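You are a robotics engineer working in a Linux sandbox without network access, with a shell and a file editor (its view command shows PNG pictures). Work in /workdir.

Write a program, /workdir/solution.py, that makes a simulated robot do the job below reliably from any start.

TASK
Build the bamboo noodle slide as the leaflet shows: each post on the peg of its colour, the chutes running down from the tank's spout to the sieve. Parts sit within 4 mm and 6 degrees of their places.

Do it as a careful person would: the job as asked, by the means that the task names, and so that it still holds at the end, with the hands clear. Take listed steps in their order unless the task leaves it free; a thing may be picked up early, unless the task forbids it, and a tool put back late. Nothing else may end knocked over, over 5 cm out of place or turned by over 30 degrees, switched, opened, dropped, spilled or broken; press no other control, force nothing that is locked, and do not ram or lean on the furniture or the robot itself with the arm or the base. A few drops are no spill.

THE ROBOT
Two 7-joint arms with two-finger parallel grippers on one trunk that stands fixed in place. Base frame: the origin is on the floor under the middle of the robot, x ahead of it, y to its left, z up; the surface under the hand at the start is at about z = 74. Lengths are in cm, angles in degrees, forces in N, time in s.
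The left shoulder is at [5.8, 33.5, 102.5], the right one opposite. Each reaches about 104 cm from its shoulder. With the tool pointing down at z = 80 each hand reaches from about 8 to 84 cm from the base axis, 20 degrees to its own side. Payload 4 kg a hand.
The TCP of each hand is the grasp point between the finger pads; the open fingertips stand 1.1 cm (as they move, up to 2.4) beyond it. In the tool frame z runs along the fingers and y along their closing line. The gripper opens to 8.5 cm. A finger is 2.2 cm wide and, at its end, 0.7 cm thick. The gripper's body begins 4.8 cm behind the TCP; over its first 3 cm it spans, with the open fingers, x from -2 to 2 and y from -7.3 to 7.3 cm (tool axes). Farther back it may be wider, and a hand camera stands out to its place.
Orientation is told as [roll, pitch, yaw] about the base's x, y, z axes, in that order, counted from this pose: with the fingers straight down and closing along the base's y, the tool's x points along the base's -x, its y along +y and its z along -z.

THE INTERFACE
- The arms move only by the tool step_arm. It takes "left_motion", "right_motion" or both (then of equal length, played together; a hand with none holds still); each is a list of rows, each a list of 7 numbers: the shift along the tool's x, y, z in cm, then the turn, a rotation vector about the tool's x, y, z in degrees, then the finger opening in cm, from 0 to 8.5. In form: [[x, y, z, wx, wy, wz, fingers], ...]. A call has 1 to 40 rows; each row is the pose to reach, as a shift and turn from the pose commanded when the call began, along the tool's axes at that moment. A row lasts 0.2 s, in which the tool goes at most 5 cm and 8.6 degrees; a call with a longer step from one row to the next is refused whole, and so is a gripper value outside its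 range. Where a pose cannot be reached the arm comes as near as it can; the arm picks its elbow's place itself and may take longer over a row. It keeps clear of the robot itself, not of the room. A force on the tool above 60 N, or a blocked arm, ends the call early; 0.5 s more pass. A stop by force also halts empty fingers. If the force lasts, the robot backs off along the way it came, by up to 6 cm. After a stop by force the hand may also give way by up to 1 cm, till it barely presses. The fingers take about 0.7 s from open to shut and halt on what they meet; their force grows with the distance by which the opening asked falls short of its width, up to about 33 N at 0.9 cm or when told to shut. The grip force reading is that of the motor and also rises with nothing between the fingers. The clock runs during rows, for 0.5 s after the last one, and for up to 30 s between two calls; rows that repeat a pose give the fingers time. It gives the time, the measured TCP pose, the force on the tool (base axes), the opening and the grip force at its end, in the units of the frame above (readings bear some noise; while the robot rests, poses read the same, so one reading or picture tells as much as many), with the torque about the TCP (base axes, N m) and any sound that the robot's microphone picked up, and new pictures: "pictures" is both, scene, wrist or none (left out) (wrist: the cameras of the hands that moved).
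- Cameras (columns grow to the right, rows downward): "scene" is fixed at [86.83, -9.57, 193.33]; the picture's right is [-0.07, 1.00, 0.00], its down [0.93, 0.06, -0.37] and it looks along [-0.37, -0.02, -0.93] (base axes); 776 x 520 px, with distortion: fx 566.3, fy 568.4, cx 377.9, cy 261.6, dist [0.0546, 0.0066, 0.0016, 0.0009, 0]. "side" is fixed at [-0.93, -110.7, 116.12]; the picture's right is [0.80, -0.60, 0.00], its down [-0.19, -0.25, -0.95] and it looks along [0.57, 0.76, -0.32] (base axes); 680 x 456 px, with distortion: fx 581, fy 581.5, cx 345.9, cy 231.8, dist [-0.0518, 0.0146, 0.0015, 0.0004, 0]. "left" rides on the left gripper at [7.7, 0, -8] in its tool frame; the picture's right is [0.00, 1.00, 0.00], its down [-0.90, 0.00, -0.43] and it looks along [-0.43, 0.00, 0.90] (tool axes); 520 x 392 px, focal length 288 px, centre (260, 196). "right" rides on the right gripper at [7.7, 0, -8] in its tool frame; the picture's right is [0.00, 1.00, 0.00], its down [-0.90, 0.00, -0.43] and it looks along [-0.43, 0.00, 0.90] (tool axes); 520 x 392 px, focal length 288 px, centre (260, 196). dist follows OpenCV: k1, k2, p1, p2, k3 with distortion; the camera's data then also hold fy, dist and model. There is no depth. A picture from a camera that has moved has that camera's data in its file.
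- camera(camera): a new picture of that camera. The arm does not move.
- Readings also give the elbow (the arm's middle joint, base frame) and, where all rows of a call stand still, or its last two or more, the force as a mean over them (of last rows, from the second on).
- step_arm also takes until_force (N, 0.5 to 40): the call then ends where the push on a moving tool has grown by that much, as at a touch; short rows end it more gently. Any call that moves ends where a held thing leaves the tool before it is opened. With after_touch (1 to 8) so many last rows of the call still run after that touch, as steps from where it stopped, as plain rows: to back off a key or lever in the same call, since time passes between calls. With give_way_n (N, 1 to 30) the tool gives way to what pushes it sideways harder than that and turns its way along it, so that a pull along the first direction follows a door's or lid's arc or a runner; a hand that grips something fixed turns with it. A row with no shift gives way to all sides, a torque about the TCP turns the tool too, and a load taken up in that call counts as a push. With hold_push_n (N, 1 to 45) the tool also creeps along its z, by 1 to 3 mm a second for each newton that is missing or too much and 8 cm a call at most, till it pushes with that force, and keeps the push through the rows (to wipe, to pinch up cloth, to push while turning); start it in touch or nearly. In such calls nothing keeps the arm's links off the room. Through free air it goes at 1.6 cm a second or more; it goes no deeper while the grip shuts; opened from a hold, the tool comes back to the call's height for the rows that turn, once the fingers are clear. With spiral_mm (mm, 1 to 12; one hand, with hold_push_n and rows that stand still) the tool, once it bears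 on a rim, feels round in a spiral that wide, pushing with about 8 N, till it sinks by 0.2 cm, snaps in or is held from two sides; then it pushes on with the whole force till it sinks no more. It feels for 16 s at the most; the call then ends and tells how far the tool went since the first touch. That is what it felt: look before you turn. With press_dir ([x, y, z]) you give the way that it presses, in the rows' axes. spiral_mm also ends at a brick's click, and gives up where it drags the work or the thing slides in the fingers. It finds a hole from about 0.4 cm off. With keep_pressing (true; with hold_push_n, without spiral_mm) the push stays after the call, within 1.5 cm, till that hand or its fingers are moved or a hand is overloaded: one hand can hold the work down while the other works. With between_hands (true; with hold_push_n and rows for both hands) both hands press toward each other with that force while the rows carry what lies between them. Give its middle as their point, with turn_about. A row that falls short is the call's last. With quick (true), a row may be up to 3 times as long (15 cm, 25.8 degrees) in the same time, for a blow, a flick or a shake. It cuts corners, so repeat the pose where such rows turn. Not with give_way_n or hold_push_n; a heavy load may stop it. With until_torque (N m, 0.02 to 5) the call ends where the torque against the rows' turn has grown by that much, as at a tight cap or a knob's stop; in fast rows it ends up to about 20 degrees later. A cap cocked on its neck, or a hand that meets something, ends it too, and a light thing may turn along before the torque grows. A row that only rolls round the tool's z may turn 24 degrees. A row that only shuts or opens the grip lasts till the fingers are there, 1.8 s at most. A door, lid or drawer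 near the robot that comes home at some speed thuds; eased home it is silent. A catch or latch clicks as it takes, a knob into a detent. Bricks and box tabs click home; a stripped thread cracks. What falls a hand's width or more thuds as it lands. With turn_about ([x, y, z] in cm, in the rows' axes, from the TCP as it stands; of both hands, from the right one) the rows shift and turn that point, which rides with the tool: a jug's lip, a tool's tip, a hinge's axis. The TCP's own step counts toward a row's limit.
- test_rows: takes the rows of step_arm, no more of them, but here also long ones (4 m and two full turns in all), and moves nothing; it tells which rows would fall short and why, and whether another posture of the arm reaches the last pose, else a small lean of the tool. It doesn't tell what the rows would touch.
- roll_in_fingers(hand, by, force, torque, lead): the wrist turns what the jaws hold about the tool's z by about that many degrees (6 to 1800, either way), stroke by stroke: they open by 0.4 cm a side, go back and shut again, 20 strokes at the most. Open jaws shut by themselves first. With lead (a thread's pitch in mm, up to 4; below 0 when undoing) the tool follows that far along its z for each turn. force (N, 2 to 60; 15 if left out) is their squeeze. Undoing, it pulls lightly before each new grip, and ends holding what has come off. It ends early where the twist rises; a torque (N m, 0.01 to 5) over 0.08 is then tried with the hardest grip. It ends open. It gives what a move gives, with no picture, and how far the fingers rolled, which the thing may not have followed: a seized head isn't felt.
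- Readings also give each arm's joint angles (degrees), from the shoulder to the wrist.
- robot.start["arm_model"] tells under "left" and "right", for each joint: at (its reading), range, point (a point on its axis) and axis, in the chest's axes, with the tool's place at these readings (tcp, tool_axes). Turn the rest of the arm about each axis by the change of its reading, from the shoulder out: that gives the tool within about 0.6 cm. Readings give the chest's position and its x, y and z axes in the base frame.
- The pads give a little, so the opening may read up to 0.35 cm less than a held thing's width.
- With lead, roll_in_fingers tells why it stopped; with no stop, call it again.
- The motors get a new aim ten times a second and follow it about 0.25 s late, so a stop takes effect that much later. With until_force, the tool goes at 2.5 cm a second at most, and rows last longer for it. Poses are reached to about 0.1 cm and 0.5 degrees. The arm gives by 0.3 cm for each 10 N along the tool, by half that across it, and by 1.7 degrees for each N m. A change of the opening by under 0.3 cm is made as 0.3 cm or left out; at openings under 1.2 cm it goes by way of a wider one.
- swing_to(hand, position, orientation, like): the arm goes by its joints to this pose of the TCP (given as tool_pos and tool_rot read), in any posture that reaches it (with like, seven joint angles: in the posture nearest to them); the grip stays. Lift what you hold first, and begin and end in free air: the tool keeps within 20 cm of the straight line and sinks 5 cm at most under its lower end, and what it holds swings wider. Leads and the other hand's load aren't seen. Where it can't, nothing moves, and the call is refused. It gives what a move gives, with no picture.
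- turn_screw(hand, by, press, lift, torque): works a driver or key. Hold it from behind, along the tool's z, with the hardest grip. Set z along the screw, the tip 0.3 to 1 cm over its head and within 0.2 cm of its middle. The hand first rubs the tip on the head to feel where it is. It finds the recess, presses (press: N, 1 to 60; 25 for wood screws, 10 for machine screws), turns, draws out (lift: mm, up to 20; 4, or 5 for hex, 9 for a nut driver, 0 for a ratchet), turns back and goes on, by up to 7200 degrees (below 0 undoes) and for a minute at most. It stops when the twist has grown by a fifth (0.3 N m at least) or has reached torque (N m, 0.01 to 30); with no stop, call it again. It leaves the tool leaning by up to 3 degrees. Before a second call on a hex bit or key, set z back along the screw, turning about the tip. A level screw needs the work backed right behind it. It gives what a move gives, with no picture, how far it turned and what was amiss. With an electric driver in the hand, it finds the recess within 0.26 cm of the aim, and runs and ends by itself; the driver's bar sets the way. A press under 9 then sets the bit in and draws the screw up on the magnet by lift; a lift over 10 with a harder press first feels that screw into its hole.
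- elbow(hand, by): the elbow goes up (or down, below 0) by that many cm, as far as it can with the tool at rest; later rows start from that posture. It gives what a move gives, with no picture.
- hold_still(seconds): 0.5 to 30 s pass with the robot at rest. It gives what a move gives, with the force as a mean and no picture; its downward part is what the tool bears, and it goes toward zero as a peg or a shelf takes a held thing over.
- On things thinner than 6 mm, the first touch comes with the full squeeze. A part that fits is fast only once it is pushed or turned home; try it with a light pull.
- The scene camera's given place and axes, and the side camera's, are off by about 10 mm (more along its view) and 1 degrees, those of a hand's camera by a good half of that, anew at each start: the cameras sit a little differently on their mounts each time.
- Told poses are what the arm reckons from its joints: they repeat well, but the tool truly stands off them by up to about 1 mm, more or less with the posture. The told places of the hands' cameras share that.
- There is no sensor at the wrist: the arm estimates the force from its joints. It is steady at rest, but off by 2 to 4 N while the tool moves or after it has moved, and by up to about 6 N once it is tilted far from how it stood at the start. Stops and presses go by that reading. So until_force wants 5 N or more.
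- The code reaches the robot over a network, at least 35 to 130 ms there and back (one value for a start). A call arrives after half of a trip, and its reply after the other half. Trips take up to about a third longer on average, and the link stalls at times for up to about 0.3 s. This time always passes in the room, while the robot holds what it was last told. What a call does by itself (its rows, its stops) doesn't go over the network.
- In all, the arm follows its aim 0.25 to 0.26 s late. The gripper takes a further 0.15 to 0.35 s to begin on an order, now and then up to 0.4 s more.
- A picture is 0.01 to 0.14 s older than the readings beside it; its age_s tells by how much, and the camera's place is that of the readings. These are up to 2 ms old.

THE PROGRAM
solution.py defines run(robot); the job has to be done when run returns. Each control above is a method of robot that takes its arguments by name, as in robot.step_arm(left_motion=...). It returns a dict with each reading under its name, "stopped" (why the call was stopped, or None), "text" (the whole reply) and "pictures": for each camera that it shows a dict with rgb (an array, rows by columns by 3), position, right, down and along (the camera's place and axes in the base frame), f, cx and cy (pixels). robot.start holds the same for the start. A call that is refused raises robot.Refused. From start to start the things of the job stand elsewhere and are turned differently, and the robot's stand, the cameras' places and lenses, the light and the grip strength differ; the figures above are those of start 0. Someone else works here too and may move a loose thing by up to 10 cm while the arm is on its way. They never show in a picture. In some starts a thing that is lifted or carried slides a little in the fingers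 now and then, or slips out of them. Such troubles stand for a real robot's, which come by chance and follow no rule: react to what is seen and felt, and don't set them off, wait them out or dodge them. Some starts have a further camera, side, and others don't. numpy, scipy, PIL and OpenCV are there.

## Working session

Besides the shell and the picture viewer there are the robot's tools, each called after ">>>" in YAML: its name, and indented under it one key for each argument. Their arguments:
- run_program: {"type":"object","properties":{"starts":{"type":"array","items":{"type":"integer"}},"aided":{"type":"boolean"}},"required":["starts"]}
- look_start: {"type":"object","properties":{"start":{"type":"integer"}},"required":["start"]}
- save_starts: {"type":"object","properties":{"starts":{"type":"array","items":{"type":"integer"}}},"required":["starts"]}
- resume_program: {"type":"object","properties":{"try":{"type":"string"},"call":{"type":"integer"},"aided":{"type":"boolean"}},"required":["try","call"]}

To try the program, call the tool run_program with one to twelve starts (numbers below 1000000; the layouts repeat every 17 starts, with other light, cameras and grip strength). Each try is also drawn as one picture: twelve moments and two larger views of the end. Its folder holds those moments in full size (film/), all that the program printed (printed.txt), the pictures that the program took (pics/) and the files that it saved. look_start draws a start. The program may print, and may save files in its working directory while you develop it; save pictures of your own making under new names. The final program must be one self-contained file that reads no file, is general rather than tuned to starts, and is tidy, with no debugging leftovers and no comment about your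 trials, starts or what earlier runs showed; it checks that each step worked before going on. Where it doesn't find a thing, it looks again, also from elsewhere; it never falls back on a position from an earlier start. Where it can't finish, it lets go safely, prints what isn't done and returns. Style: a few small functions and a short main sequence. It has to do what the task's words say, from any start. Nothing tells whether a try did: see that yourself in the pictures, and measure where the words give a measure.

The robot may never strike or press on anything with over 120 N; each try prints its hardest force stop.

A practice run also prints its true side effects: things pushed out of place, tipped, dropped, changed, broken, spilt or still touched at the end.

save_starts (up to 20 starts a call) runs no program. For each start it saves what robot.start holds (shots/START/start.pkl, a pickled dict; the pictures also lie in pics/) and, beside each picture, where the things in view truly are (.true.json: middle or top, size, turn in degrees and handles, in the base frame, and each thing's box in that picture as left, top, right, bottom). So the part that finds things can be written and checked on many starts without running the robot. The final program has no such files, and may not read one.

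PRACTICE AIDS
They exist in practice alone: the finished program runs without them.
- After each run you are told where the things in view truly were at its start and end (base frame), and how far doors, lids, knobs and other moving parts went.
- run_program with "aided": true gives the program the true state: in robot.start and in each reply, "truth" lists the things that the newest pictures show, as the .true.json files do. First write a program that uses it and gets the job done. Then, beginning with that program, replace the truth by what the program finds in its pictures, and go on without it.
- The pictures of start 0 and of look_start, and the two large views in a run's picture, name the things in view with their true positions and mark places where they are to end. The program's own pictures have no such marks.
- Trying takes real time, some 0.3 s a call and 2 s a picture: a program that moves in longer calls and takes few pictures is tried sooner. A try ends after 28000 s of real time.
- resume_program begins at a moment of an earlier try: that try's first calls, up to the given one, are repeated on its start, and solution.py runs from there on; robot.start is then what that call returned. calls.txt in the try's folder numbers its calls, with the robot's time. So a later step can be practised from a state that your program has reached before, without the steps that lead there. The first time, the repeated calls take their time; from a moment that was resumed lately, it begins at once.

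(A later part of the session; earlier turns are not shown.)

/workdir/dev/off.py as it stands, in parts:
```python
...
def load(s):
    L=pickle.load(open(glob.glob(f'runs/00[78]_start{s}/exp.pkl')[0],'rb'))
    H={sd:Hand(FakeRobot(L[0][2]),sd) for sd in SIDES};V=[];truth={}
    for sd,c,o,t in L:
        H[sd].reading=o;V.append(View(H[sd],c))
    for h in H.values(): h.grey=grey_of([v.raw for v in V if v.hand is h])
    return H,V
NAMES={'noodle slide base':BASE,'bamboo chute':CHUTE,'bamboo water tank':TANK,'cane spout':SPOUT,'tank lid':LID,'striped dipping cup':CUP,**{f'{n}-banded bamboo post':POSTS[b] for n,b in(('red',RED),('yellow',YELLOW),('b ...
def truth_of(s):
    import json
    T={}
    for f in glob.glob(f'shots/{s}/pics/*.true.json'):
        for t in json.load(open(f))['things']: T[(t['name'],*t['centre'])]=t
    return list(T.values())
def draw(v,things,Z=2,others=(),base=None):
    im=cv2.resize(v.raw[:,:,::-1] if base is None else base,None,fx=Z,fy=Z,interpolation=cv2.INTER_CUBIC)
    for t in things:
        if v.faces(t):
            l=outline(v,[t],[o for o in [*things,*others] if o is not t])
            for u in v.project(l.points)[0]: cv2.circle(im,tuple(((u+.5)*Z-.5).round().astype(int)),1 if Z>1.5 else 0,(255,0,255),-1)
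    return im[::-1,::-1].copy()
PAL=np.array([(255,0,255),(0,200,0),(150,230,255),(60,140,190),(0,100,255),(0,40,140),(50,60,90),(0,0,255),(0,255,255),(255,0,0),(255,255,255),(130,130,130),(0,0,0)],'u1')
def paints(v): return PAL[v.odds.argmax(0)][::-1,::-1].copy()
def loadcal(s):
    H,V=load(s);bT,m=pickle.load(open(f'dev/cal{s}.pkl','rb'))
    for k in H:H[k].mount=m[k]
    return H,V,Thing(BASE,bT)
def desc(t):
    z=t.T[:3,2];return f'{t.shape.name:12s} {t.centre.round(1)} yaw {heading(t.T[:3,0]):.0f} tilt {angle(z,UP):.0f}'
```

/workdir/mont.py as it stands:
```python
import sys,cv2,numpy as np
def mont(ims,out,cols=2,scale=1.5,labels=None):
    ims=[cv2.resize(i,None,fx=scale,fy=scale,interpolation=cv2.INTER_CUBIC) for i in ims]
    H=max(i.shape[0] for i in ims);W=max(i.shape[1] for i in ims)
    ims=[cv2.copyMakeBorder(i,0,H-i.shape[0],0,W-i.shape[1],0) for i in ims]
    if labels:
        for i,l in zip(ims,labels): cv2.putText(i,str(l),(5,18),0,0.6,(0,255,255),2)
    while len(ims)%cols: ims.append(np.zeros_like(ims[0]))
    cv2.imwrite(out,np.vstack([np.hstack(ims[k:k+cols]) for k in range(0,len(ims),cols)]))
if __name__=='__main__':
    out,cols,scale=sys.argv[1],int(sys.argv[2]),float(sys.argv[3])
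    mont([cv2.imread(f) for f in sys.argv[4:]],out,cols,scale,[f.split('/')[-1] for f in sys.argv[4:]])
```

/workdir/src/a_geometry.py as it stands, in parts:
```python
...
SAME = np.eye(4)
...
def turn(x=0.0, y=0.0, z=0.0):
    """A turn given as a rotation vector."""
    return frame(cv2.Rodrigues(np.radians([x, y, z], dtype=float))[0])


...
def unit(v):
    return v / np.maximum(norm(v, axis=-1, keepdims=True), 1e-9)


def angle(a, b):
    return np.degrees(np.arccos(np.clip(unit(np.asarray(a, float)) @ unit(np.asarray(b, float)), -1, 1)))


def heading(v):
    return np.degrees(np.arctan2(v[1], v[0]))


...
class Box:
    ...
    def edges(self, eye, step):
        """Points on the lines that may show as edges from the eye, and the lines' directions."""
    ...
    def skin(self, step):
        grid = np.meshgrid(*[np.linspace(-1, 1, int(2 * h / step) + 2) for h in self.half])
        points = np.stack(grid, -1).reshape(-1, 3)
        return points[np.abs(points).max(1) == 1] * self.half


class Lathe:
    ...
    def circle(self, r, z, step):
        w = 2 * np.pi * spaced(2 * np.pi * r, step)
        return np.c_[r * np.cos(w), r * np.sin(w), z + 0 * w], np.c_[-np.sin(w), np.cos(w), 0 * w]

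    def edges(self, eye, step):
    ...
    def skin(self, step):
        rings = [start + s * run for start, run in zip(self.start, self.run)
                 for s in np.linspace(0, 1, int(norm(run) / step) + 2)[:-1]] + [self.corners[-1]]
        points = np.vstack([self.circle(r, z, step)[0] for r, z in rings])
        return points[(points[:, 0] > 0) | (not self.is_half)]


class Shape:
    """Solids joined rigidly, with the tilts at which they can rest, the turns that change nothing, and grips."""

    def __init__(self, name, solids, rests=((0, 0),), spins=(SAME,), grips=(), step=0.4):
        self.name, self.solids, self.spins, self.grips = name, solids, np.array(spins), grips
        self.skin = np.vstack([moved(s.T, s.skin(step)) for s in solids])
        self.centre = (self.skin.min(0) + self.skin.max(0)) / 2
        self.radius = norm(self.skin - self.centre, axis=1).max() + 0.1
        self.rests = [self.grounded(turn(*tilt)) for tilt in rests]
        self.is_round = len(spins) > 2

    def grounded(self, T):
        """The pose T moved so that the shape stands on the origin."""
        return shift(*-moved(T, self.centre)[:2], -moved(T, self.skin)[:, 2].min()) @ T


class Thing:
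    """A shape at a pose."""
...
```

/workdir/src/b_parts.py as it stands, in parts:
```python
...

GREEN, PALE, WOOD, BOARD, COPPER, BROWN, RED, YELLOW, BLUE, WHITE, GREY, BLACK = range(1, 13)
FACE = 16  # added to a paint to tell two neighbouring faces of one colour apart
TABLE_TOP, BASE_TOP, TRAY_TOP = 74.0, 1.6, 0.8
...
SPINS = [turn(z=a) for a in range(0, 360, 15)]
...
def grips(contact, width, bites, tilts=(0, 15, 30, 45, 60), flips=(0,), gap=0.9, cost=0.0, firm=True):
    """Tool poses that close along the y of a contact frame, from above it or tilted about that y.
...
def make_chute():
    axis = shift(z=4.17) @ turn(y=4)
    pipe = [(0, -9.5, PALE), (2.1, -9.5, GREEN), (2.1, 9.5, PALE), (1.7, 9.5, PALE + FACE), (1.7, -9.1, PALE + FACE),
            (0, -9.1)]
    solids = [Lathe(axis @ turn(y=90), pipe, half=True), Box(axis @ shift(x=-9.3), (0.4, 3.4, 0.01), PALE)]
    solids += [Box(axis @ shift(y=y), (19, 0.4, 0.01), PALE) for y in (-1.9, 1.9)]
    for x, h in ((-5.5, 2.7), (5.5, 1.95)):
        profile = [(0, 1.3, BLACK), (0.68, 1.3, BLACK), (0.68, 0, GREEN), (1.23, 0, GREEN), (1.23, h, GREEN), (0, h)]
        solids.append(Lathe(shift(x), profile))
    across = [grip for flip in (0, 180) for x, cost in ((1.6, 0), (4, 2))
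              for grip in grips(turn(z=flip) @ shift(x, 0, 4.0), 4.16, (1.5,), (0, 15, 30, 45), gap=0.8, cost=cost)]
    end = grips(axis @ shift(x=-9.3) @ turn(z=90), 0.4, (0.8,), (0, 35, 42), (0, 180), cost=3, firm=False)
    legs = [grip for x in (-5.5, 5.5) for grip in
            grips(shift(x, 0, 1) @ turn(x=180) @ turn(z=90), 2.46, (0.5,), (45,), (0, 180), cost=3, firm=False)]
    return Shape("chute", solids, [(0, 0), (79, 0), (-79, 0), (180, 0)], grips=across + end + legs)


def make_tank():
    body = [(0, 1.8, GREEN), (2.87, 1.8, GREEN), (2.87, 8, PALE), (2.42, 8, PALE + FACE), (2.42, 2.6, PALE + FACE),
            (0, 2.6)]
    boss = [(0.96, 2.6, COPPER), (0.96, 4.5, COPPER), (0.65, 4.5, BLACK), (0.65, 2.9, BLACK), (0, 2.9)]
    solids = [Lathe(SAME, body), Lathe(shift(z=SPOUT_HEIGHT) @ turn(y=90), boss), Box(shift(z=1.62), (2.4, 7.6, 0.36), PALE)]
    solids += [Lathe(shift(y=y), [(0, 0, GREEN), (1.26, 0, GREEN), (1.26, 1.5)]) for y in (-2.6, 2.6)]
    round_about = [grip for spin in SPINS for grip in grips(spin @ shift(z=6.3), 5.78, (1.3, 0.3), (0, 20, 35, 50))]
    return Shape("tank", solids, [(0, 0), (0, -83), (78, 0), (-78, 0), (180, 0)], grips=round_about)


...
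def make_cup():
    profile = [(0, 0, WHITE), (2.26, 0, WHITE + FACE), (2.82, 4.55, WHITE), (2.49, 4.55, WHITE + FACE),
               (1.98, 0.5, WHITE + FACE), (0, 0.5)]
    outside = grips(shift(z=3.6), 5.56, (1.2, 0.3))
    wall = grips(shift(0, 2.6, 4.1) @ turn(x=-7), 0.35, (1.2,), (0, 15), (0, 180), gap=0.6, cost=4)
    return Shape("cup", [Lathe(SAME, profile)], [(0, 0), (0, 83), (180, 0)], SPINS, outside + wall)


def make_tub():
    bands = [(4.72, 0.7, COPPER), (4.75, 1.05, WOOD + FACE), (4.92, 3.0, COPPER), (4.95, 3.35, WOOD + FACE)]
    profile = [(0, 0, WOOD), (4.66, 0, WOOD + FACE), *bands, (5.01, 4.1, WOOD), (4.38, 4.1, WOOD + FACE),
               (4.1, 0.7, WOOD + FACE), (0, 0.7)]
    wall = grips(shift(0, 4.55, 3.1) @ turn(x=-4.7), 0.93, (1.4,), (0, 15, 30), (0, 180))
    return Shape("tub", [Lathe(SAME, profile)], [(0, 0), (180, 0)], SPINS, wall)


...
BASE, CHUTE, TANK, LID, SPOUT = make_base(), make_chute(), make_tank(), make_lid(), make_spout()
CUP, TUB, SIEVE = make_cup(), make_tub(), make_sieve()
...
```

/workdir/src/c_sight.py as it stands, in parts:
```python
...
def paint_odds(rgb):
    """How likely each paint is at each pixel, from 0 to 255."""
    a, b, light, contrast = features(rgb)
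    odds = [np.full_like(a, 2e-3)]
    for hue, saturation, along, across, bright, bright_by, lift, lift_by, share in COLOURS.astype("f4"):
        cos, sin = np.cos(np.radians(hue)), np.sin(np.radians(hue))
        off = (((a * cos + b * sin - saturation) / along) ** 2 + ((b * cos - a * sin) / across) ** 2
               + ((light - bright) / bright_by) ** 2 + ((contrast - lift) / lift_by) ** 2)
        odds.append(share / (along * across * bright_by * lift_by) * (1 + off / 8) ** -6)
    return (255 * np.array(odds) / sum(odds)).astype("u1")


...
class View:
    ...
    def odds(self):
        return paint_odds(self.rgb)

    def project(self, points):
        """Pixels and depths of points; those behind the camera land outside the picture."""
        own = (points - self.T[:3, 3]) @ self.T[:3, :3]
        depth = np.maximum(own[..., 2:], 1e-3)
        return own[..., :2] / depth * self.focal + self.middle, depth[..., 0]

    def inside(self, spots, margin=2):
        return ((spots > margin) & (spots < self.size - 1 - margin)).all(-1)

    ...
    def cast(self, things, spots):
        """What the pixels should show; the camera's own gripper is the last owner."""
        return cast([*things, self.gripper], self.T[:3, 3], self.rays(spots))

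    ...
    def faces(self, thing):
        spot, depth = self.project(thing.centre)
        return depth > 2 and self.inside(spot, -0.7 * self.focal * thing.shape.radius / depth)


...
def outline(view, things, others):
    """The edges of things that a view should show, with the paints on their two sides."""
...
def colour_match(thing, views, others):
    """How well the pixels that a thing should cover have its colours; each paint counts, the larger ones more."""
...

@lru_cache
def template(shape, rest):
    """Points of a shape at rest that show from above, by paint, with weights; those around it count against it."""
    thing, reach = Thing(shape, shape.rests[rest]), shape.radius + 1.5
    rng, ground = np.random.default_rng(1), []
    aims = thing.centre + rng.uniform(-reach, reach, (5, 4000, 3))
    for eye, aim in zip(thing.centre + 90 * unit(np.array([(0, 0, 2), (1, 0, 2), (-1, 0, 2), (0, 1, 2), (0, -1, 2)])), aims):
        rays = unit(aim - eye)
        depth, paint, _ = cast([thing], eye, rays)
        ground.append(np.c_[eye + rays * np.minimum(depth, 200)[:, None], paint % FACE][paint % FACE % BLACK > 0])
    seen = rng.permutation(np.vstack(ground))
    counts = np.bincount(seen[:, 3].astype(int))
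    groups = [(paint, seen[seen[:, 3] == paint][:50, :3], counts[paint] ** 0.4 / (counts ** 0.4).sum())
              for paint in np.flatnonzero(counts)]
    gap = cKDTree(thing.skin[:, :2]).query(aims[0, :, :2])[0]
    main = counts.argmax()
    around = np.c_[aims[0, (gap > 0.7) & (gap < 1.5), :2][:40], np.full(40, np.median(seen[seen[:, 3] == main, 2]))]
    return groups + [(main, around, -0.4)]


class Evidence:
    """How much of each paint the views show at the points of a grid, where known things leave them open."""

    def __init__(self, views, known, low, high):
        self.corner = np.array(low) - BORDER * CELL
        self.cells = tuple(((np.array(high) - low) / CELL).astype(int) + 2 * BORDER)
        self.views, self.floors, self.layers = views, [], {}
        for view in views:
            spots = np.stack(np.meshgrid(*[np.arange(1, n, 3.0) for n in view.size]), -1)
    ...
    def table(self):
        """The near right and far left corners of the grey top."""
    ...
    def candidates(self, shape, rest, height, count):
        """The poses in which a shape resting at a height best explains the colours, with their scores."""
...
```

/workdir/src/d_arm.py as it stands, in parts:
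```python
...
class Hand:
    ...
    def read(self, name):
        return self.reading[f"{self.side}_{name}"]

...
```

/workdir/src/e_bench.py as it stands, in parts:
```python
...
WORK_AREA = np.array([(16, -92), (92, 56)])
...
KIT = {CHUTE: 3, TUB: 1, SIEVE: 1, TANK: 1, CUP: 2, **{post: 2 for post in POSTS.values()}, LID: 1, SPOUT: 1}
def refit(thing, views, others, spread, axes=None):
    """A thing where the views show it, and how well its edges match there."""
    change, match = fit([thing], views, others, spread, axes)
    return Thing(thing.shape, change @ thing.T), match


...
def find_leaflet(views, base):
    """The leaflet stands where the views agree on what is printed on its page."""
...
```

```bash
cd /workdir && cat >> src/e_bench.py <<'E'


def judged(thing, views, others, spread=(0.6, 0.6, 0.5, 4, 4, 6)):
    """A guess fitted to the views, and a score from its edges, its colours and how level it rests."""
    thing, _ = refit(thing, views, others, spread)
    thing, match = refit(thing, views, others, (0.2, 0.2, 0.2, 2, 2, 2))
    lean = min(angle(thing.T[2, :3], rest[2, :3]) for rest in thing.shape.rests)
    return match * colour_match(thing, views, others) * (1 - 0.012 * min(lean, 12)), thing


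def overlaps(thing, others):
    near = [other.skin for other in others if norm(other.centre - thing.centre) < other.shape.radius + 2]
    return bool(near) and np.mean(cKDTree(np.vstack(near)).query(thing.skin)[0] < 0.35) > 0.25


def search(shape, count, views, known, area):
    """Up to so many things of a shape that the views show, besides the known ones."""
    evidence, scored, found = Evidence(views, known, *area), [], []
    for rest in range(len(shape.rests)):
        for _, T in evidence.candidates(shape, rest, TABLE_TOP + TRAY_TOP / 2, count + 3):
            guess = judged(Thing(shape, T), views, known)
            if guess[0] > LEAST and shape.lookalikes:
                scored += [judged(Thing(shape, guess[1].T @ other), views, known) for other in shape.lookalikes]
            scored.append(guess)
        found = []
        for score, thing in sorted(scored, key=lambda pair: -pair[0]):
            if score > LEAST and not overlaps(thing, [*known, *(other for _, other in found)]):
                found.append((score, thing))
        if len(found) >= count and found[count - 1][0] > SURE:
            break
    return found[:count+1]
E
python - <<'E'
p='/workdir/src/e_bench.py';s=open(p).read()
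s=s.replace("FLAT = ","LEAST, SURE = 0.12, 0.28\nFLAT = ")
open(p,'w').write(s)
p='/workdir/src/a_geometry.py';s=open(p).read()
s=s.replace('''    """Solids joined rigidly, with the tilts at which they can rest, the turns that change nothing, and grips."""

    def __init__(self, name, solids, rests=((0, 0),), spins=(SAME,), grips=(), step=0.4):
        self.name, self.solids, self.spins, self.grips = name, solids, np.array(spins), grips
''','''    """Solids joined rigidly; it rests at certain tilts, spins change nothing and lookalike turns change little."""

    def __init__(self, name, solids, rests=((0, 0),), spins=(SAME,), grips=(), lookalikes=(), step=0.4):
        self.name, self.solids, self.spins, self.grips = name, solids, np.array(spins), grips
        self.lookalikes = lookalikes
''')
open(p,'w').write(s)
p='/workdir/src/b_parts.py';s=open(p).read()
s=s.replace("grips=across + end + legs)","grips=across + end + legs,\n                 lookalikes=[turn(z=180)])")
s=s.replace("grips=round_about)","grips=round_about,\n                 lookalikes=SPINS[3::3])")
open(p,'w').write(s)
E
cat > dev/t4.py <<'E'
exec(open('dev/off.py').read())
def nearest_truth(s,th):
    c=[t for t in truth_of(s) if NAMES.get(t['name']) is th.shape]
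    if not c: return 0,''
    t=min(c,key=lambda t:norm(np.array(t['centre'])-th.centre));d=norm(np.array(t['centre'])-th.centre)
    dy=(heading(th.T[:3,0])-t['yaw']+180)%360-180 if th.shape in(CHUTE,TANK) else 0
    return d+abs(dy)/15,f"d={d:.2f} {t['centre']} {t['yaw']} {t['tilt']}" if d<3 else 'FALSE'
for s in map(int,sys.argv[1:]):
    H,V,base=loadcal(s);t=time.time()
    known=[base,find_leaflet(V,base)]
    area=Evidence(V,[base],*WORK_AREA).table()
    line=[];bad=[]
    for sh,n in KIT.items():
        F=search(sh,n,V,known,area)
        known+=[th for _,th in F[:n]]
        line.append(sh.name[:3]+' '+','.join(f'{100*q:.0f}' for q,_ in F[:n])+(f'({100*F[n][0]:.0f})' if len(F)>n else ''))
        if len(F)<n: bad.append('MISSING '+sh.name)
        for q,th in F[:n]:
            d,txt=nearest_truth(s,th)
            if (d>.35 and not(sh is CUP and txt=='FALSE' and q>.2)) or q<.2: bad.append(f'{q:.2f} {desc(th)} {txt}')
    print(s,round(time.time()-t),' '.join(line),*['\n     '+b for b in bad],flush=True)
    pickle.dump([(k.shape.name,k.T) for k in known],open(f'dev/found{s}.pkl','wb'))
E
export OMP_NUM_THREADS=1 OPENBLAS_NUM_THREADS=1; (python dev/t4.py $(seq 0 8) > /tmp/a.txt &  python dev/t4.py $(seq 9 16) > /tmp/b.txt; wait); cat /tmp/a.txt /tmp/b.txt
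```

```text
0 19 chu 62,62,60 tub 22 sie 55 tan 45 cup 30,16(12) whi 46,43(17) blu 45,38 yel 34,31 red 35,32 lid 67 spo 64 
     0.16 cup          [29.1  5.2 76.7] yaw -180 tilt 12 FALSE
1 20 chu 64,62,60 tub 22 sie 43 tan 53 cup 28,25(15) whi 44,43(14) blu 38,36 yel 35,30 red 35,34(12) lid 62 spo 41
2 19 chu 59,57,53 tub 19 sie 35 tan 50 cup 33,29 whi 47,43(18) blu 44,33(14) yel 38,34 red 35,34 lid 64 spo 52 
     0.19 tub          [ 31.5 -36.2  76.8] yaw -179 tilt 2  
     0.50 tank         [44.8 42.1 78. ] yaw 58 tilt 0 d=1.65 [44.1, 40.6, 78.0] -121.0 0
3 18 chu 60,59,59 tub 18 sie 30 tan 45 cup 33,30 whi 44,43(15) blu 39,38 yel 35,34 red 31,29 lid 61 spo 58 
     0.18 tub          [ 37.9 -47.9  76.8] yaw 180 tilt 0  
     0.44 white post   [57.8 16.7 83.2] yaw -180 tilt 0 d=0.37 [57.8, 16.6, 82.8] -90.0 0 
     0.43 white post   [51.  16.7 83.2] yaw -180 tilt 0 d=0.39 [51.0, 16.6, 82.8] -90.0 0
4 18 chu 68,64,64 tub 22 sie 42 tan 49 cup 35,30 whi 45,44(16) blu 50,39(14) yel 40,39 red 36,33(19) lid 51 spo 57 
     0.49 tank         [43.5 39.6 78. ] yaw -176 tilt 0 d=1.73 [45.2, 39.7, 78.0] 5.0 0
5 19 chu 65,58,58 tub 20 sie 44 tan 46 cup 37,28(14) whi 49,45(18) blu 43,41 yel 36,36 red 37,37(13) lid 46 spo 63 
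     0.46 tank         [42.7 25.9 78. ] yaw 155 tilt 0 d=1.62 [44.2, 25.2, 78.0] -25.0 0
6 20 chu 66,66,59 tub 23 sie 41 tan 41 cup 25,20 whi 40,40(15) blu 35,32(13) yel 37,34 red 33,29 lid 66 spo 51 
     0.41 tank         [37.9 21.9 78.5] yaw 176 tilt 9 d=1.55 [39.5, 21.9, 78.5] -4.0 8 
     0.20 cup          [32.5  1.6 77. ] yaw -180 tilt 1 FALSE
7 20 chu 60,57,57 tub 19 sie 52 tan 42 cup 27,27(15) whi 42,39(17) blu 41,30 yel 33,32 red 31,27 lid 61 spo 54 
     0.19 tub          [ 32.7 -34.8  76.9] yaw 180 tilt 0  
     0.42 tank         [42.4 40.7 78. ] yaw -178 tilt 0 d=1.71 [44.1, 40.7, 78.0] 2.0 0
8 21 chu 68,64,61 tub  sie 16(15) tan 46 cup 30 whi 45,42(15) blu 36,32 yel 37,36 red 34,31(12) lid 45 spo 62(33) 
     MISSING tub 
     0.16 sieve        [ 34.  -49.6  77.7] yaw 180 tilt 175  
     MISSING cup
9 19 chu 65,60,59 tub 22 sie 53 tan 45 cup 37,26(12) whi 48,46(13) blu 34,31(12) yel 35,32 red 34,32(13) lid 67 spo 44
10 18 chu 63,60,54 tub 18 sie 36 tan 49 cup 28,23(19) whi 51,51(18) blu 39,39(15) yel 39,39 red 33,33(12) lid 49 spo 48 
     0.18 tub          [ 27.8 -48.   76.9] yaw 180 tilt 1 
11 17 chu 54,53,51 tub 18 sie  tan 44 cup 35,32(14) whi 46,41 blu 39,31(12) yel 39,30 red 35,34 lid 43(19) spo 49(28) 
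     0.18 tub          [ 37.7 -49.7  76.8] yaw 180 tilt 0  
     MISSING sieve 
     0.44 tank         [56.7 29.7 78. ] yaw 100 tilt 0 d=1.62 [56.9, 28.1, 78.0] -80.0 0
12 18 chu 65,60,57 tub 23 sie 48 tan 47 cup 32,27(15) whi 41,37(13) blu 31,29 yel 33,31 red 30,28(13) lid 56 spo 34 
     0.47 tank         [72.3 24.2 77.9] yaw -53 tilt 0 d=1.59 [71.4, 25.5, 78.0] 127.0 0
13 17 chu 62,50,46 tub 17 sie 37 tan 48 cup 37,30 whi 44,37(19) blu 44,36 yel 34,30 red 31,22(16) lid 52 spo 49 
     0.17 tub          [ 44.5 -39.3  76.8] yaw 180 tilt 1 
14 23 chu 66,64,25(13) tub 23 sie  tan 40 cup 27,27 whi 39,37 blu 37,32(15) yel 35,33 red 35,27(15) lid 61 spo 40 
     0.25 chute        [ 65.8 -65.2  78. ] yaw -16 tilt 5 FALSE 
     MISSING sieve 
     0.40 tank         [51.8 24.8 77.9] yaw 97 tilt 1 d=1.63 [52.1, 23.2, 78.0] -83.0 0
15 20 chu 67,61,52 tub 22 sie 41 tan 49 cup 38,14(13) whi 48,43(14) blu 43,38(13) yel 36,34 red 33,33 lid 64 spo 58 
     0.14 cup          [ 75.2 -19.4  76.9] yaw 180 tilt 179 FALSE
16 18 chu 60,59,54 tub 19 sie 44 tan 43 cup 28,25(17) whi 46,39(13) blu 32,31 yel 33,33 red 30,30 lid 64 spo 49 
     0.19 tub          [ 38.5 -49.9  76.9] yaw 180 tilt 1  
     0.43 tank         [30.  23.  78.4] yaw -170 tilt 7 d=1.71 [31.7, 23.3, 78.4] 10.0 7
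```

```bash
cd /workdir && cat >> dev/off.py <<'E'
SH={x.name:x for x in [BASE,LEAFLET,*KIT,*TRAYS]}
def found(s): return [Thing(SH[n],T) for n,T in pickle.load(open(f'dev/found{s}.pkl','rb'))]
def crop(v,th,others,size=300,R=None,show=True,paint=False):
    u,d=v.project(th.centre);r=(R or th.shape.radius*1.15)*v.focal/d;k=size/2/r
    M=np.array([[-k,0,size/2+k*u[0]],[0,-k,size/2+k*u[1]]])
    im=cv2.warpAffine(PAL[v.odds.argmax(0)] if paint else v.raw[:,:,::-1],M,(size,size),flags=cv2.INTER_NEAREST if paint else cv2.INTER_CUBIC)
    if show:
        for p in v.project(outline(v,[th],others).points)[0]: cv2.circle(im,tuple((M@np.r_[p,1]).round().astype(int)),1,(255,0,255),-1)
    return im
def bestviews(V,th,others,n):
    return sorted([v for v in V if v.faces(th) and v.inside(v.project(th.centre)[0],25)],key=lambda v:-len(outline(v,[th],others).points))[:n]
E
cat > dev/t5.py <<'E'
exec(open('dev/off.py').read())
ims=[]
for a in sys.argv[1:]:
    s,name=a.split(':');H,V,base=loadcal(int(s));K=found(s)
    th=[k for k in K if k.shape.name==name][0];O=[k for k in K if k is not th]
    B=bestviews(V,th,O,2)
    for v in B: ims+=[crop(v,th,O,show=False),crop(v,th,O),crop(v,th,O,show=False,paint=True)]
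mont(ims,'v/a.png',6,1)
E
python dev/t5.py 0:tub 2:sieve 4:tank 1:cup
```

```text
(no output)
```

View /workdir/v/a.png

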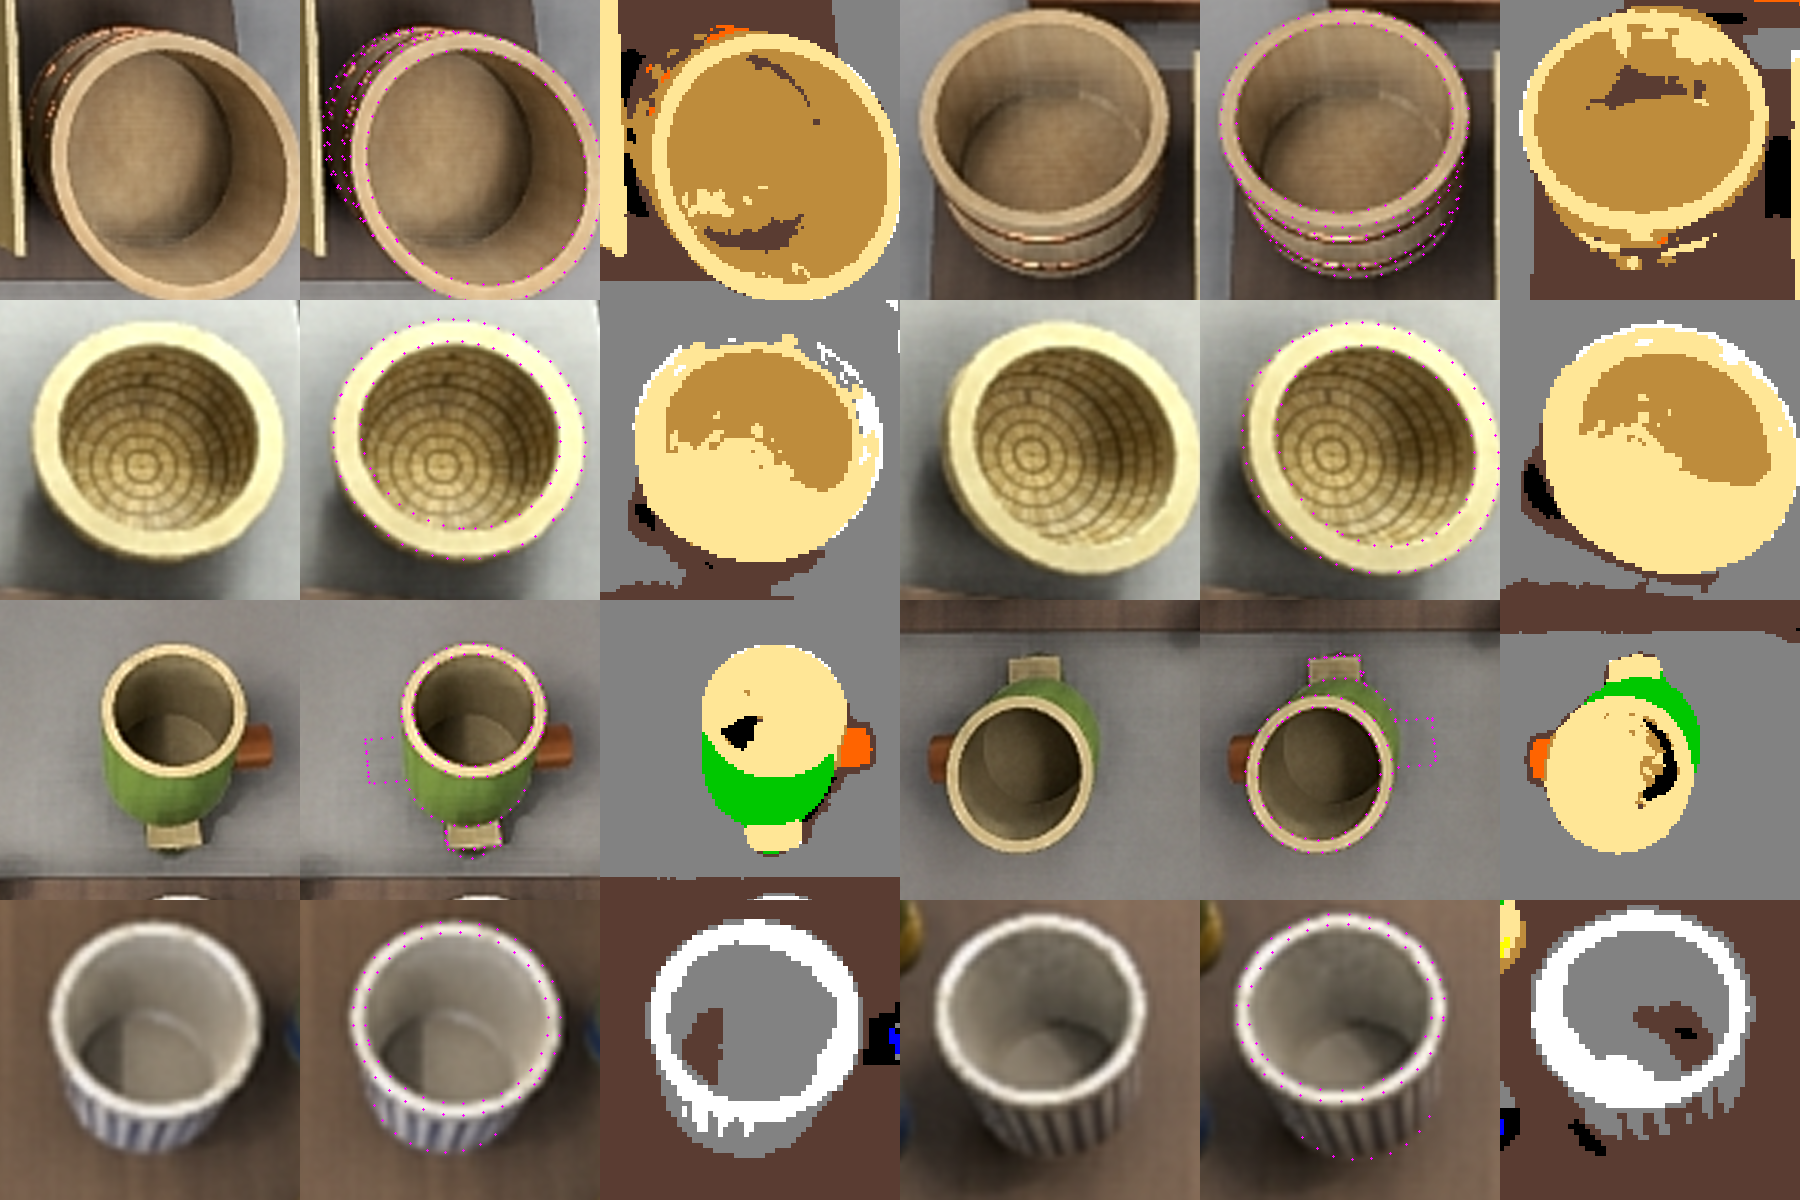

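```bash
cd /workdir && cat > dev/t6.py <<'E'
exec(open('dev/off.py').read())
ims=[]
for a in sys.argv[1:]:
    s,k=a.split(':');H,V,base=loadcal(int(s));K=found(s);v=V[int(k)]
    ims+=[draw(v,K[2:],1,K[:2]),paints(v)]
mont(ims,'v/a.png',4,.9)
E
python dev/t6.py 8:2 8:3 8:9 8:10 11:2 11:3 14:3 14:5 15:0 15:6
```

```text
(no output)
```

View /workdir/v/a.png

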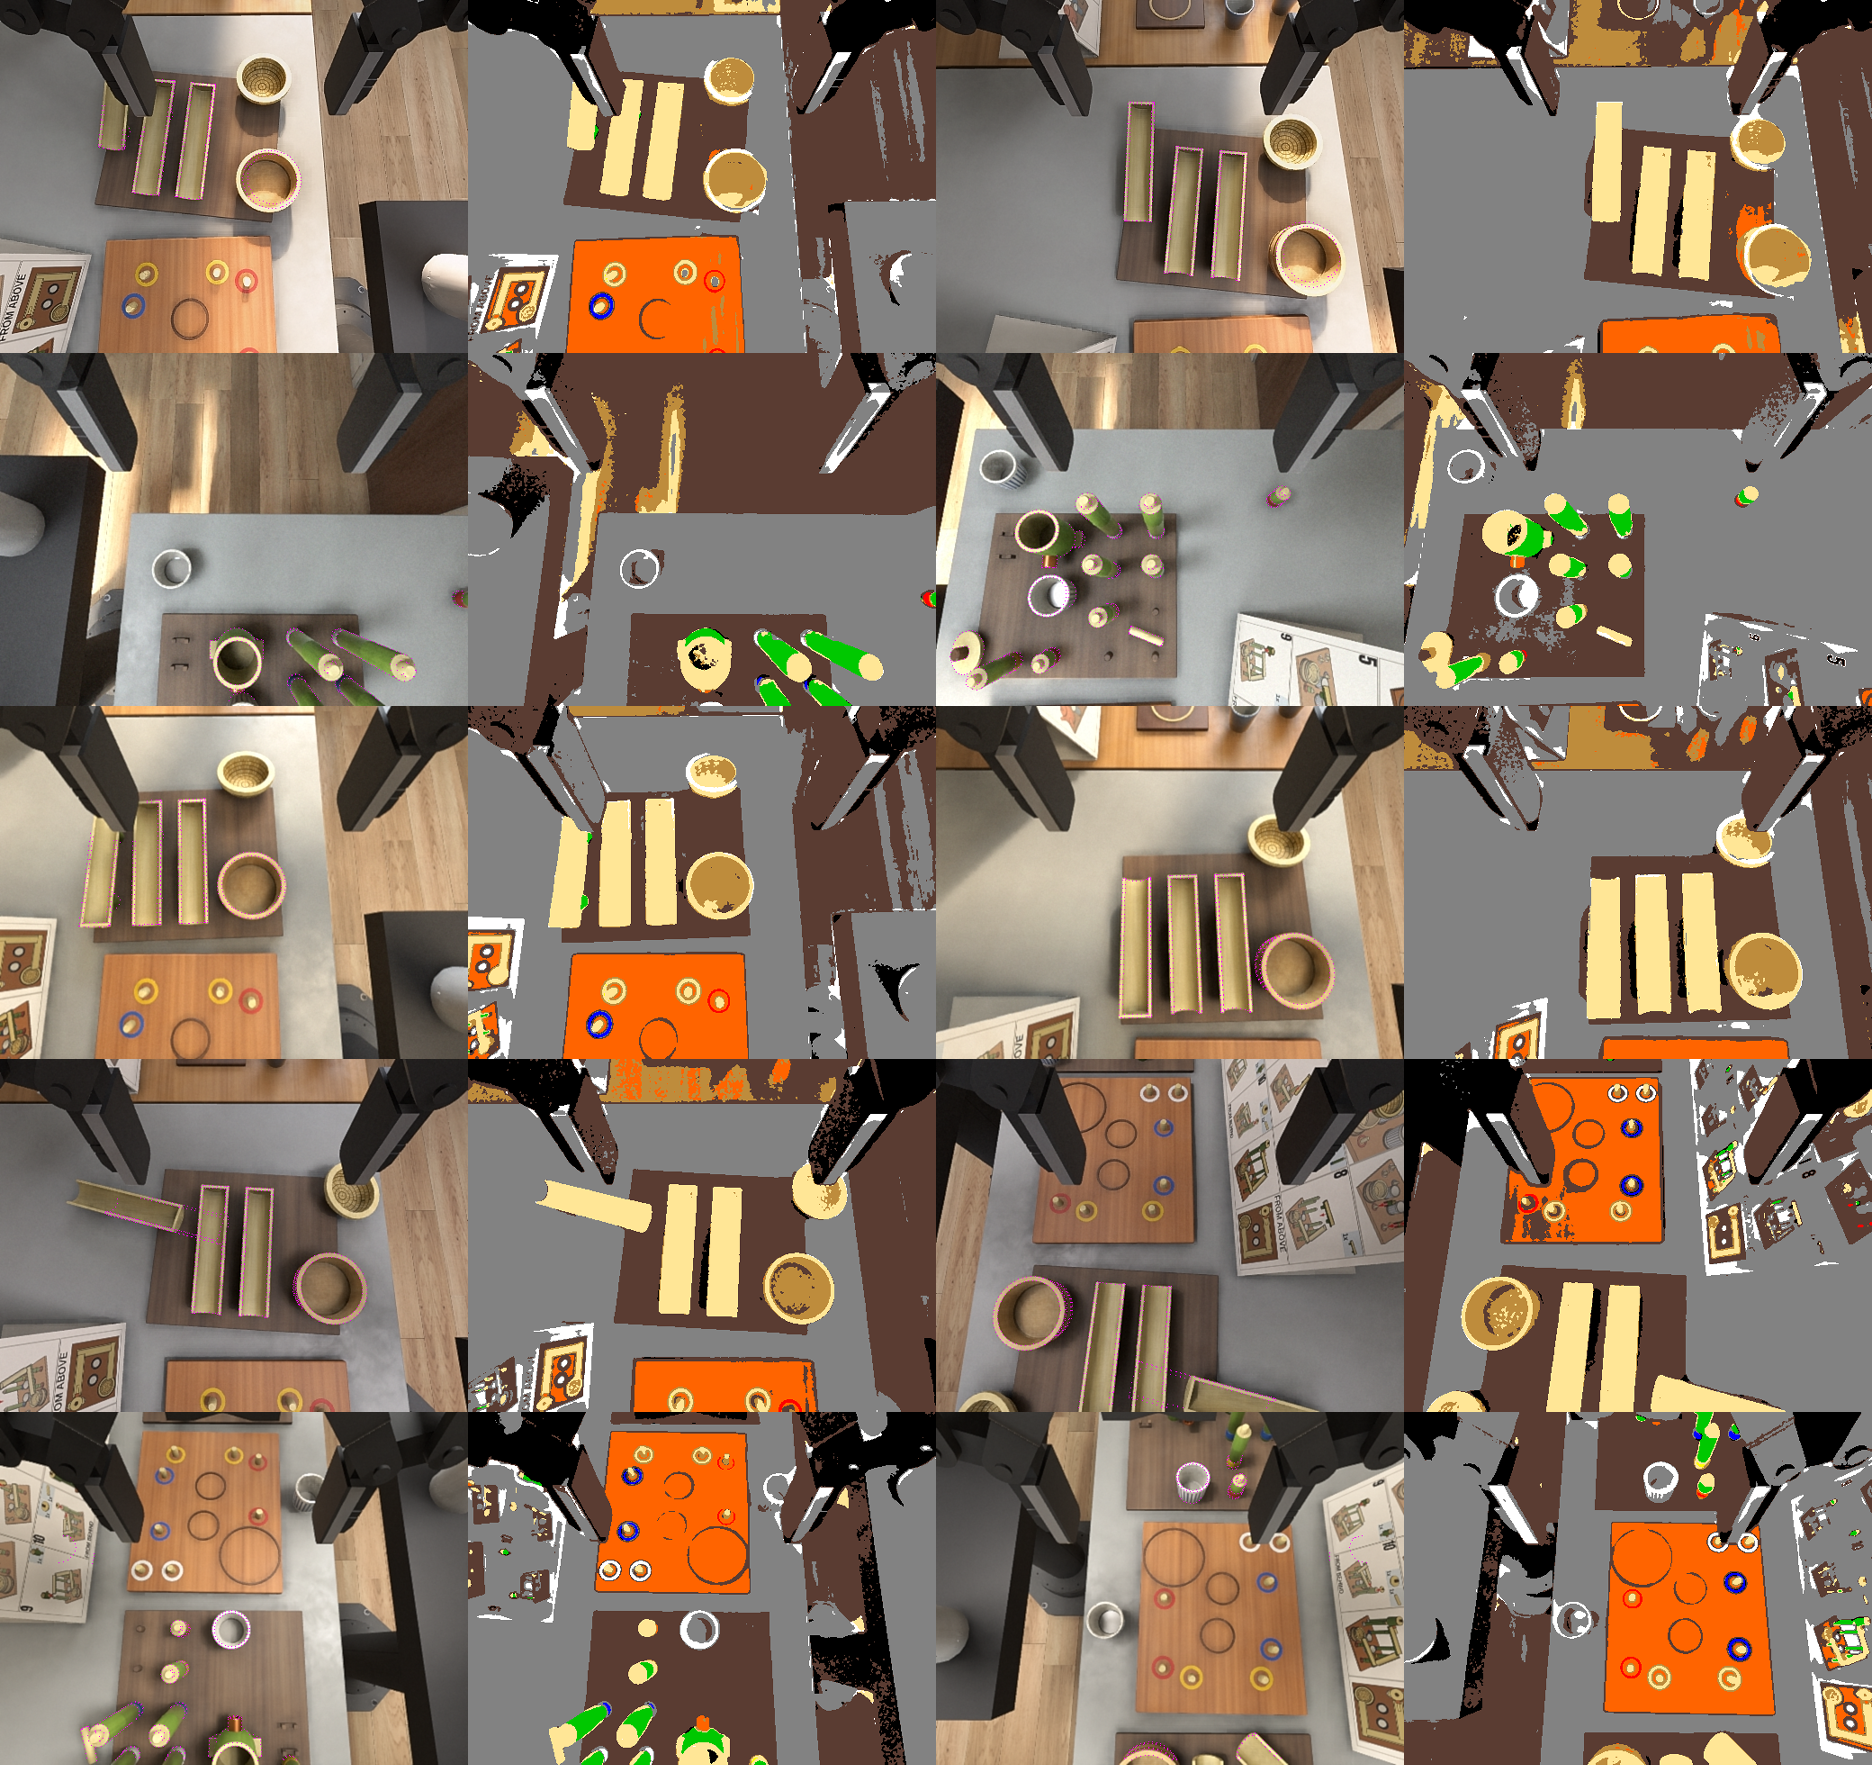

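```bash
cd /workdir && python - <<'E'
p='src/b_parts.py';s=open(p).read()
s=s.replace("WHITE, GREY, BLACK = range(1, 13)","WHITE, GREY, BLACK, CHINA, EDGE = range(1, 15)")
s=s.replace('''[(0, 0, WHITE), (2.26, 0, WHITE + FACE), (2.82, 4.55, WHITE), (2.49, 4.55, WHITE + FACE),
               (1.98, 0.5, WHITE + FACE), (0, 0.5)]''','''[(0, 0, WHITE), (2.26, 0, CHINA), (2.82, 4.55, WHITE), (2.49, 4.55, CHINA), (1.98, 0.5, CHINA), (0, 0.5)]''')
s=s.replace('''    bands = [(4.72, 0.7, COPPER), (4.75, 1.05, WOOD + FACE), (4.92, 3.0, COPPER), (4.95, 3.35, WOOD + FACE)]
    profile = [(0, 0, WOOD), (4.66, 0, WOOD + FACE), *bands, (5.01, 4.1, WOOD), (4.38, 4.1, WOOD + FACE),
               (4.1, 0.7, WOOD + FACE), (0, 0.7)]''','''    profile = [(0, 0, WOOD), (4.66, 0, WOOD + FACE), (5.01, 4.1, WOOD), (4.38, 4.1, WOOD + FACE), (4.1, 0.7, WOOD),
               (0, 0.7)]''')
open(p,'w').write(s)
p='src/c_sight.py';s=open(p).read()
s=s.replace('''    return (255 * np.array(odds) / sum(odds)).astype("u1")''','''    odds = np.array(odds) / sum(odds)
    odds[WOOD] += 0.7 * odds[PALE]
    odds[PALE] += 0.8 * odds[WHITE] * (light > 5.45)
    slope = np.hypot(*np.gradient(light)) + np.hypot(*np.gradient(a)) + np.hypot(*np.gradient(b))
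    edge = cv2.dilate(slope ** 4 / (slope ** 4 + 0.04 ** 4), np.ones((3, 3)))
    return (255 * np.array([*odds, odds[WHITE] + odds[GREY], edge]).clip(0, 1)).astype("u1")''')
a=s.index("@lru_cache\ndef template");b=s.index("class Evidence")
s=s[:a]+'''@lru_cache
def template(shape, rest):
    """Groups of points that show from above on a resting shape, each with its paint and its weight."""
    thing, rng, seen = Thing(shape, shape.rests[rest]), np.random.default_rng(1), []
    aims = thing.centre + rng.uniform(-1, 1, (5, 4000, 3)) * (shape.radius + 1.5)
    eyes = thing.centre + 90 * unit(np.array([(0, 0, 2), (1, 0, 2), (-1, 0, 2), (0, 1, 2), (0, -1, 2)]))
    for eye, rays in zip(eyes, unit(aims - eyes[:, None])):
        depth, paint, _ = cast([thing], eye, rays)
        seen.append(np.c_[eye + rays * np.minimum(depth, 200)[:, None], paint % FACE][paint % FACE % BLACK > 0])
    seen = rng.permutation(np.vstack(seen))
    counts = np.bincount(seen[:, 3].astype(int))
    groups = [(paint, seen[seen[:, 3] == paint][:50, :3], counts[paint] ** 0.3 / (counts ** 0.3).sum())
              for paint in np.flatnonzero(counts)]
    rims = rng.permutation(thing.edges(eyes[0], 0.3)[0])
    rims = rims[cast([thing], eyes[0], unit(rims - eyes[0]))[0] > norm(rims - eyes[0], axis=1) - 0.2][:50]
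    gap = cKDTree(thing.skin[:, :2]).query(aims[0, :, :2])[0]
    around = np.c_[aims[0, (gap > 0.7) & (gap < 1.5), :2][:40], np.full(40, np.median(rims[:, 2]))]
    return groups + [(EDGE, rims, 0.6), (EDGE, around, -0.3), (counts.argmax(), around, -0.3)]


'''+s[b:]
open(p,'w').write(s)
p='src/e_bench.py';s=open(p).read()
a=s.index("def search(")
s=s[:a]+'''def best_guesses(shape, evidence, known):
    """The likeliest poses of a shape with their scores, best first; odd rests are tried if the usual one fails."""
    scored = []
    for rest in range(len(shape.rests)):
        for _, T in evidence.candidates(shape, rest, TABLE_TOP + TRAY_TOP / 2, 4):
            scored.append(judged(Thing(shape, T), evidence.views, known))
        score, best = max(scored, key=lambda pair: pair[0])
        for other in shape.lookalikes if score > LEAST else ():
            scored.append(judged(Thing(shape, best.T @ other), evidence.views, known))
        scored = sorted((pair for pair in scored if not overlaps(pair[1], known)), key=lambda pair: -pair[0])
        if scored and scored[0][0] > SURE:
            break
    return scored


def search(shape, count, views, known, area):
    """Up to so many things of a shape that the views show, besides the known ones."""
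    found = []
    while len(found) < count:
        others = known + [t for _,t in found]
        scored = best_guesses(shape, Evidence(views, others, *area), others)
        if not scored or scored[0][0] < LEAST:
            break
        found.append(scored[0])
    return found
'''
s=s.replace("spread=(0.6, 0.6, 0.5, 4, 4, 6)","spread=(0.7, 0.7, 0.5, 8, 8, 6)").replace('''    thing, match = refit(thing, views, others, (0.2, 0.2, 0.2, 2, 2, 2))''','''    thing, match = refit(thing, views, others, (0.3, 0.3, 0.3, 5, 5, 3))''')
open(p,'w').write(s)
E
sed -i 's/F=search(sh,n,V,known,area)/F=search(sh,n+1,V,known,area)/' dev/t4.py
cat > dev/all4.sh <<'E'
export OMP_NUM_THREADS=1 OPENBLAS_NUM_THREADS=1; (python dev/t4.py $(seq 0 8) > /tmp/a.txt &  python dev/t4.py $(seq 9 16) > /tmp/b.txt; wait); cat /tmp/a.txt /tmp/b.txt
E
sh dev/all4.sh
```

```text
0 48 chu 62,62,60 tub 52(28) sie 75 tan 45 cup 71,58(20) whi 45,43(19) blu 45,38 yel 34,32 red 34,32 lid 67 spo 64
1 47 chu 68,65,64 tub 58(28) sie 69 tan 53 cup 65,61(24) whi 44,44(15) blu 38,36 yel 35,30 red 35,35 lid 62 spo 40
2 43 chu 59,58,53 tub 50(16) sie 61 tan 50 cup 70,68(25) whi 46,43(18) blu 44,33(13) yel 38,34 red 35,34 lid 65 spo 55 
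     0.50 tank         [44.8 42.1 78. ] yaw 58 tilt 0 d=1.65 [44.1, 40.6, 78.0] -121.0 0
3 46 chu 62,61,60 tub 53(23) sie 54 tan 45 cup 66,61(27) whi 44,43(16) blu 39,38 yel 35,34 red 32,29 lid 61 spo 59 
     0.44 white post   [57.8 16.7 83.2] yaw -180 tilt 0 d=0.37 [57.8, 16.6, 82.8] -90.0 0 
     0.43 white post   [51.  16.7 83.2] yaw -180 tilt 0 d=0.39 [51.0, 16.6, 82.8] -90.0 0 
     0.38 blue post    [57.7 10.5 81.4] yaw -180 tilt 0 d=0.36 [57.8, 10.4, 81.1] -90.0 0
4 45 chu 64,68,64 tub 52(27) sie 60 tan 49 cup 78,70(36) whi 45,48(13) blu 50,39(14) yel 40,39 red 36,32(15) lid 52 spo 56 
     0.49 tank         [43.5 39.6 78. ] yaw -176 tilt 0 d=1.73 [45.2, 39.7, 78.0] 5.0 0
5 52 chu 65,60,60 tub 55(27) sie 68 tan 46 cup 75,66(31) whi 49,45(18) blu 43,41 yel 37,36 red 37,37 lid 51 spo 63 
     0.46 tank         [42.7 25.9 78. ] yaw 155 tilt 0 d=1.62 [44.2, 25.2, 78.0] -25.0 0
6 55 chu 66,65,59 tub 54(26) sie 61 tan 41 cup 65,55(20) whi 40,40(16) blu 35,32(13) yel 37,34 red 33,29 lid 66(12) spo 50 
     0.41 tank         [38.  21.9 78.5] yaw 176 tilt 9 d=1.55 [39.5, 21.9, 78.5] -4.0 8
7 60 chu 60,57,57 tub 46(26) sie 69 tan 42 cup 71,71(24) whi 42,39(13) blu 41,30 yel 33,33 red 31,28 lid 61 spo 53 
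     0.42 tank         [42.4 40.7 78. ] yaw -178 tilt 0 d=1.71 [44.1, 40.7, 78.0] 2.0 0
8 55 chu 68,65,63 tub 31(17) sie 43 tan 48 cup 67,66(26) whi 46,42(16) blu 37,32 yel 38,36 red 35,31(13) lid 47 spo 68
9 48 chu 65,60,59 tub 54(29) sie 72 tan 45 cup 81,65(23) whi 48,46(13) blu 35,31(12) yel 35,32 red 34,32 lid 67 spo 44
10 46 chu 63,65,54 tub 51(17) sie 56 tan 49 cup 60,58(32) whi 51,50(21) blu 40,40 yel 39,38 red 33,33 lid 50 spo 45
11 43 chu 54,53,52 tub 47 sie 42 tan 44 cup 76,66(28) whi 47,42 blu 39,32(12) yel 39,30 red 35,34 lid 46 spo 47 
     0.44 tank         [56.7 29.7 78. ] yaw 100 tilt 0 d=1.62 [56.9, 28.1, 78.0] -80.0 0
12 41 chu 65,61,57(14) tub 55(33) sie 71 tan 47 cup 71,65(29) whi 41,37(13) blu 31,29 yel 33,31 red 30,28 lid 56 spo 34 
     0.47 tank         [72.3 24.2 77.9] yaw -53 tilt 0 d=1.59 [71.4, 25.5, 78.0] 127.0 0
13 43 chu 67,61,56 tub 52(19) sie 64 tan 48 cup 67,61(25) whi 44,38(19) blu 45,37 yel 35,30 red 31,22(14) lid 53(14) spo 49
14 58 chu 66,64,27 tub 55 sie  tan 40 cup 65,62(27) whi 39,44 blu 37,32(17) yel 35,33 red 35,27 lid 61 spo 40 
     0.27 chute        [ 65.8 -65.2  78. ] yaw -16 tilt 5 FALSE 
     MISSING sieve 
     0.40 tank         [51.8 24.8 77.9] yaw 97 tilt 1 d=1.63 [52.1, 23.2, 78.0] -83.0 0
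15 52 chu 68,62,62 tub 57(32) sie 66 tan 52 cup 77,63(25) whi 48,50(14) blu 43,38(13) yel 36,34 red 34,33 lid 64 spo 60
16 60 chu 60,59,54 tub 46(29) sie 61 tan 43 cup 70,62(30) whi 46,38(13) blu 32,31 yel 33,33 red 30,30 lid 64 spo 49 
     0.43 tank         [30.  23.  78.4] yaw -170 tilt 7 d=1.71 [31.7, 23.3, 78.4] 10.0 7
```

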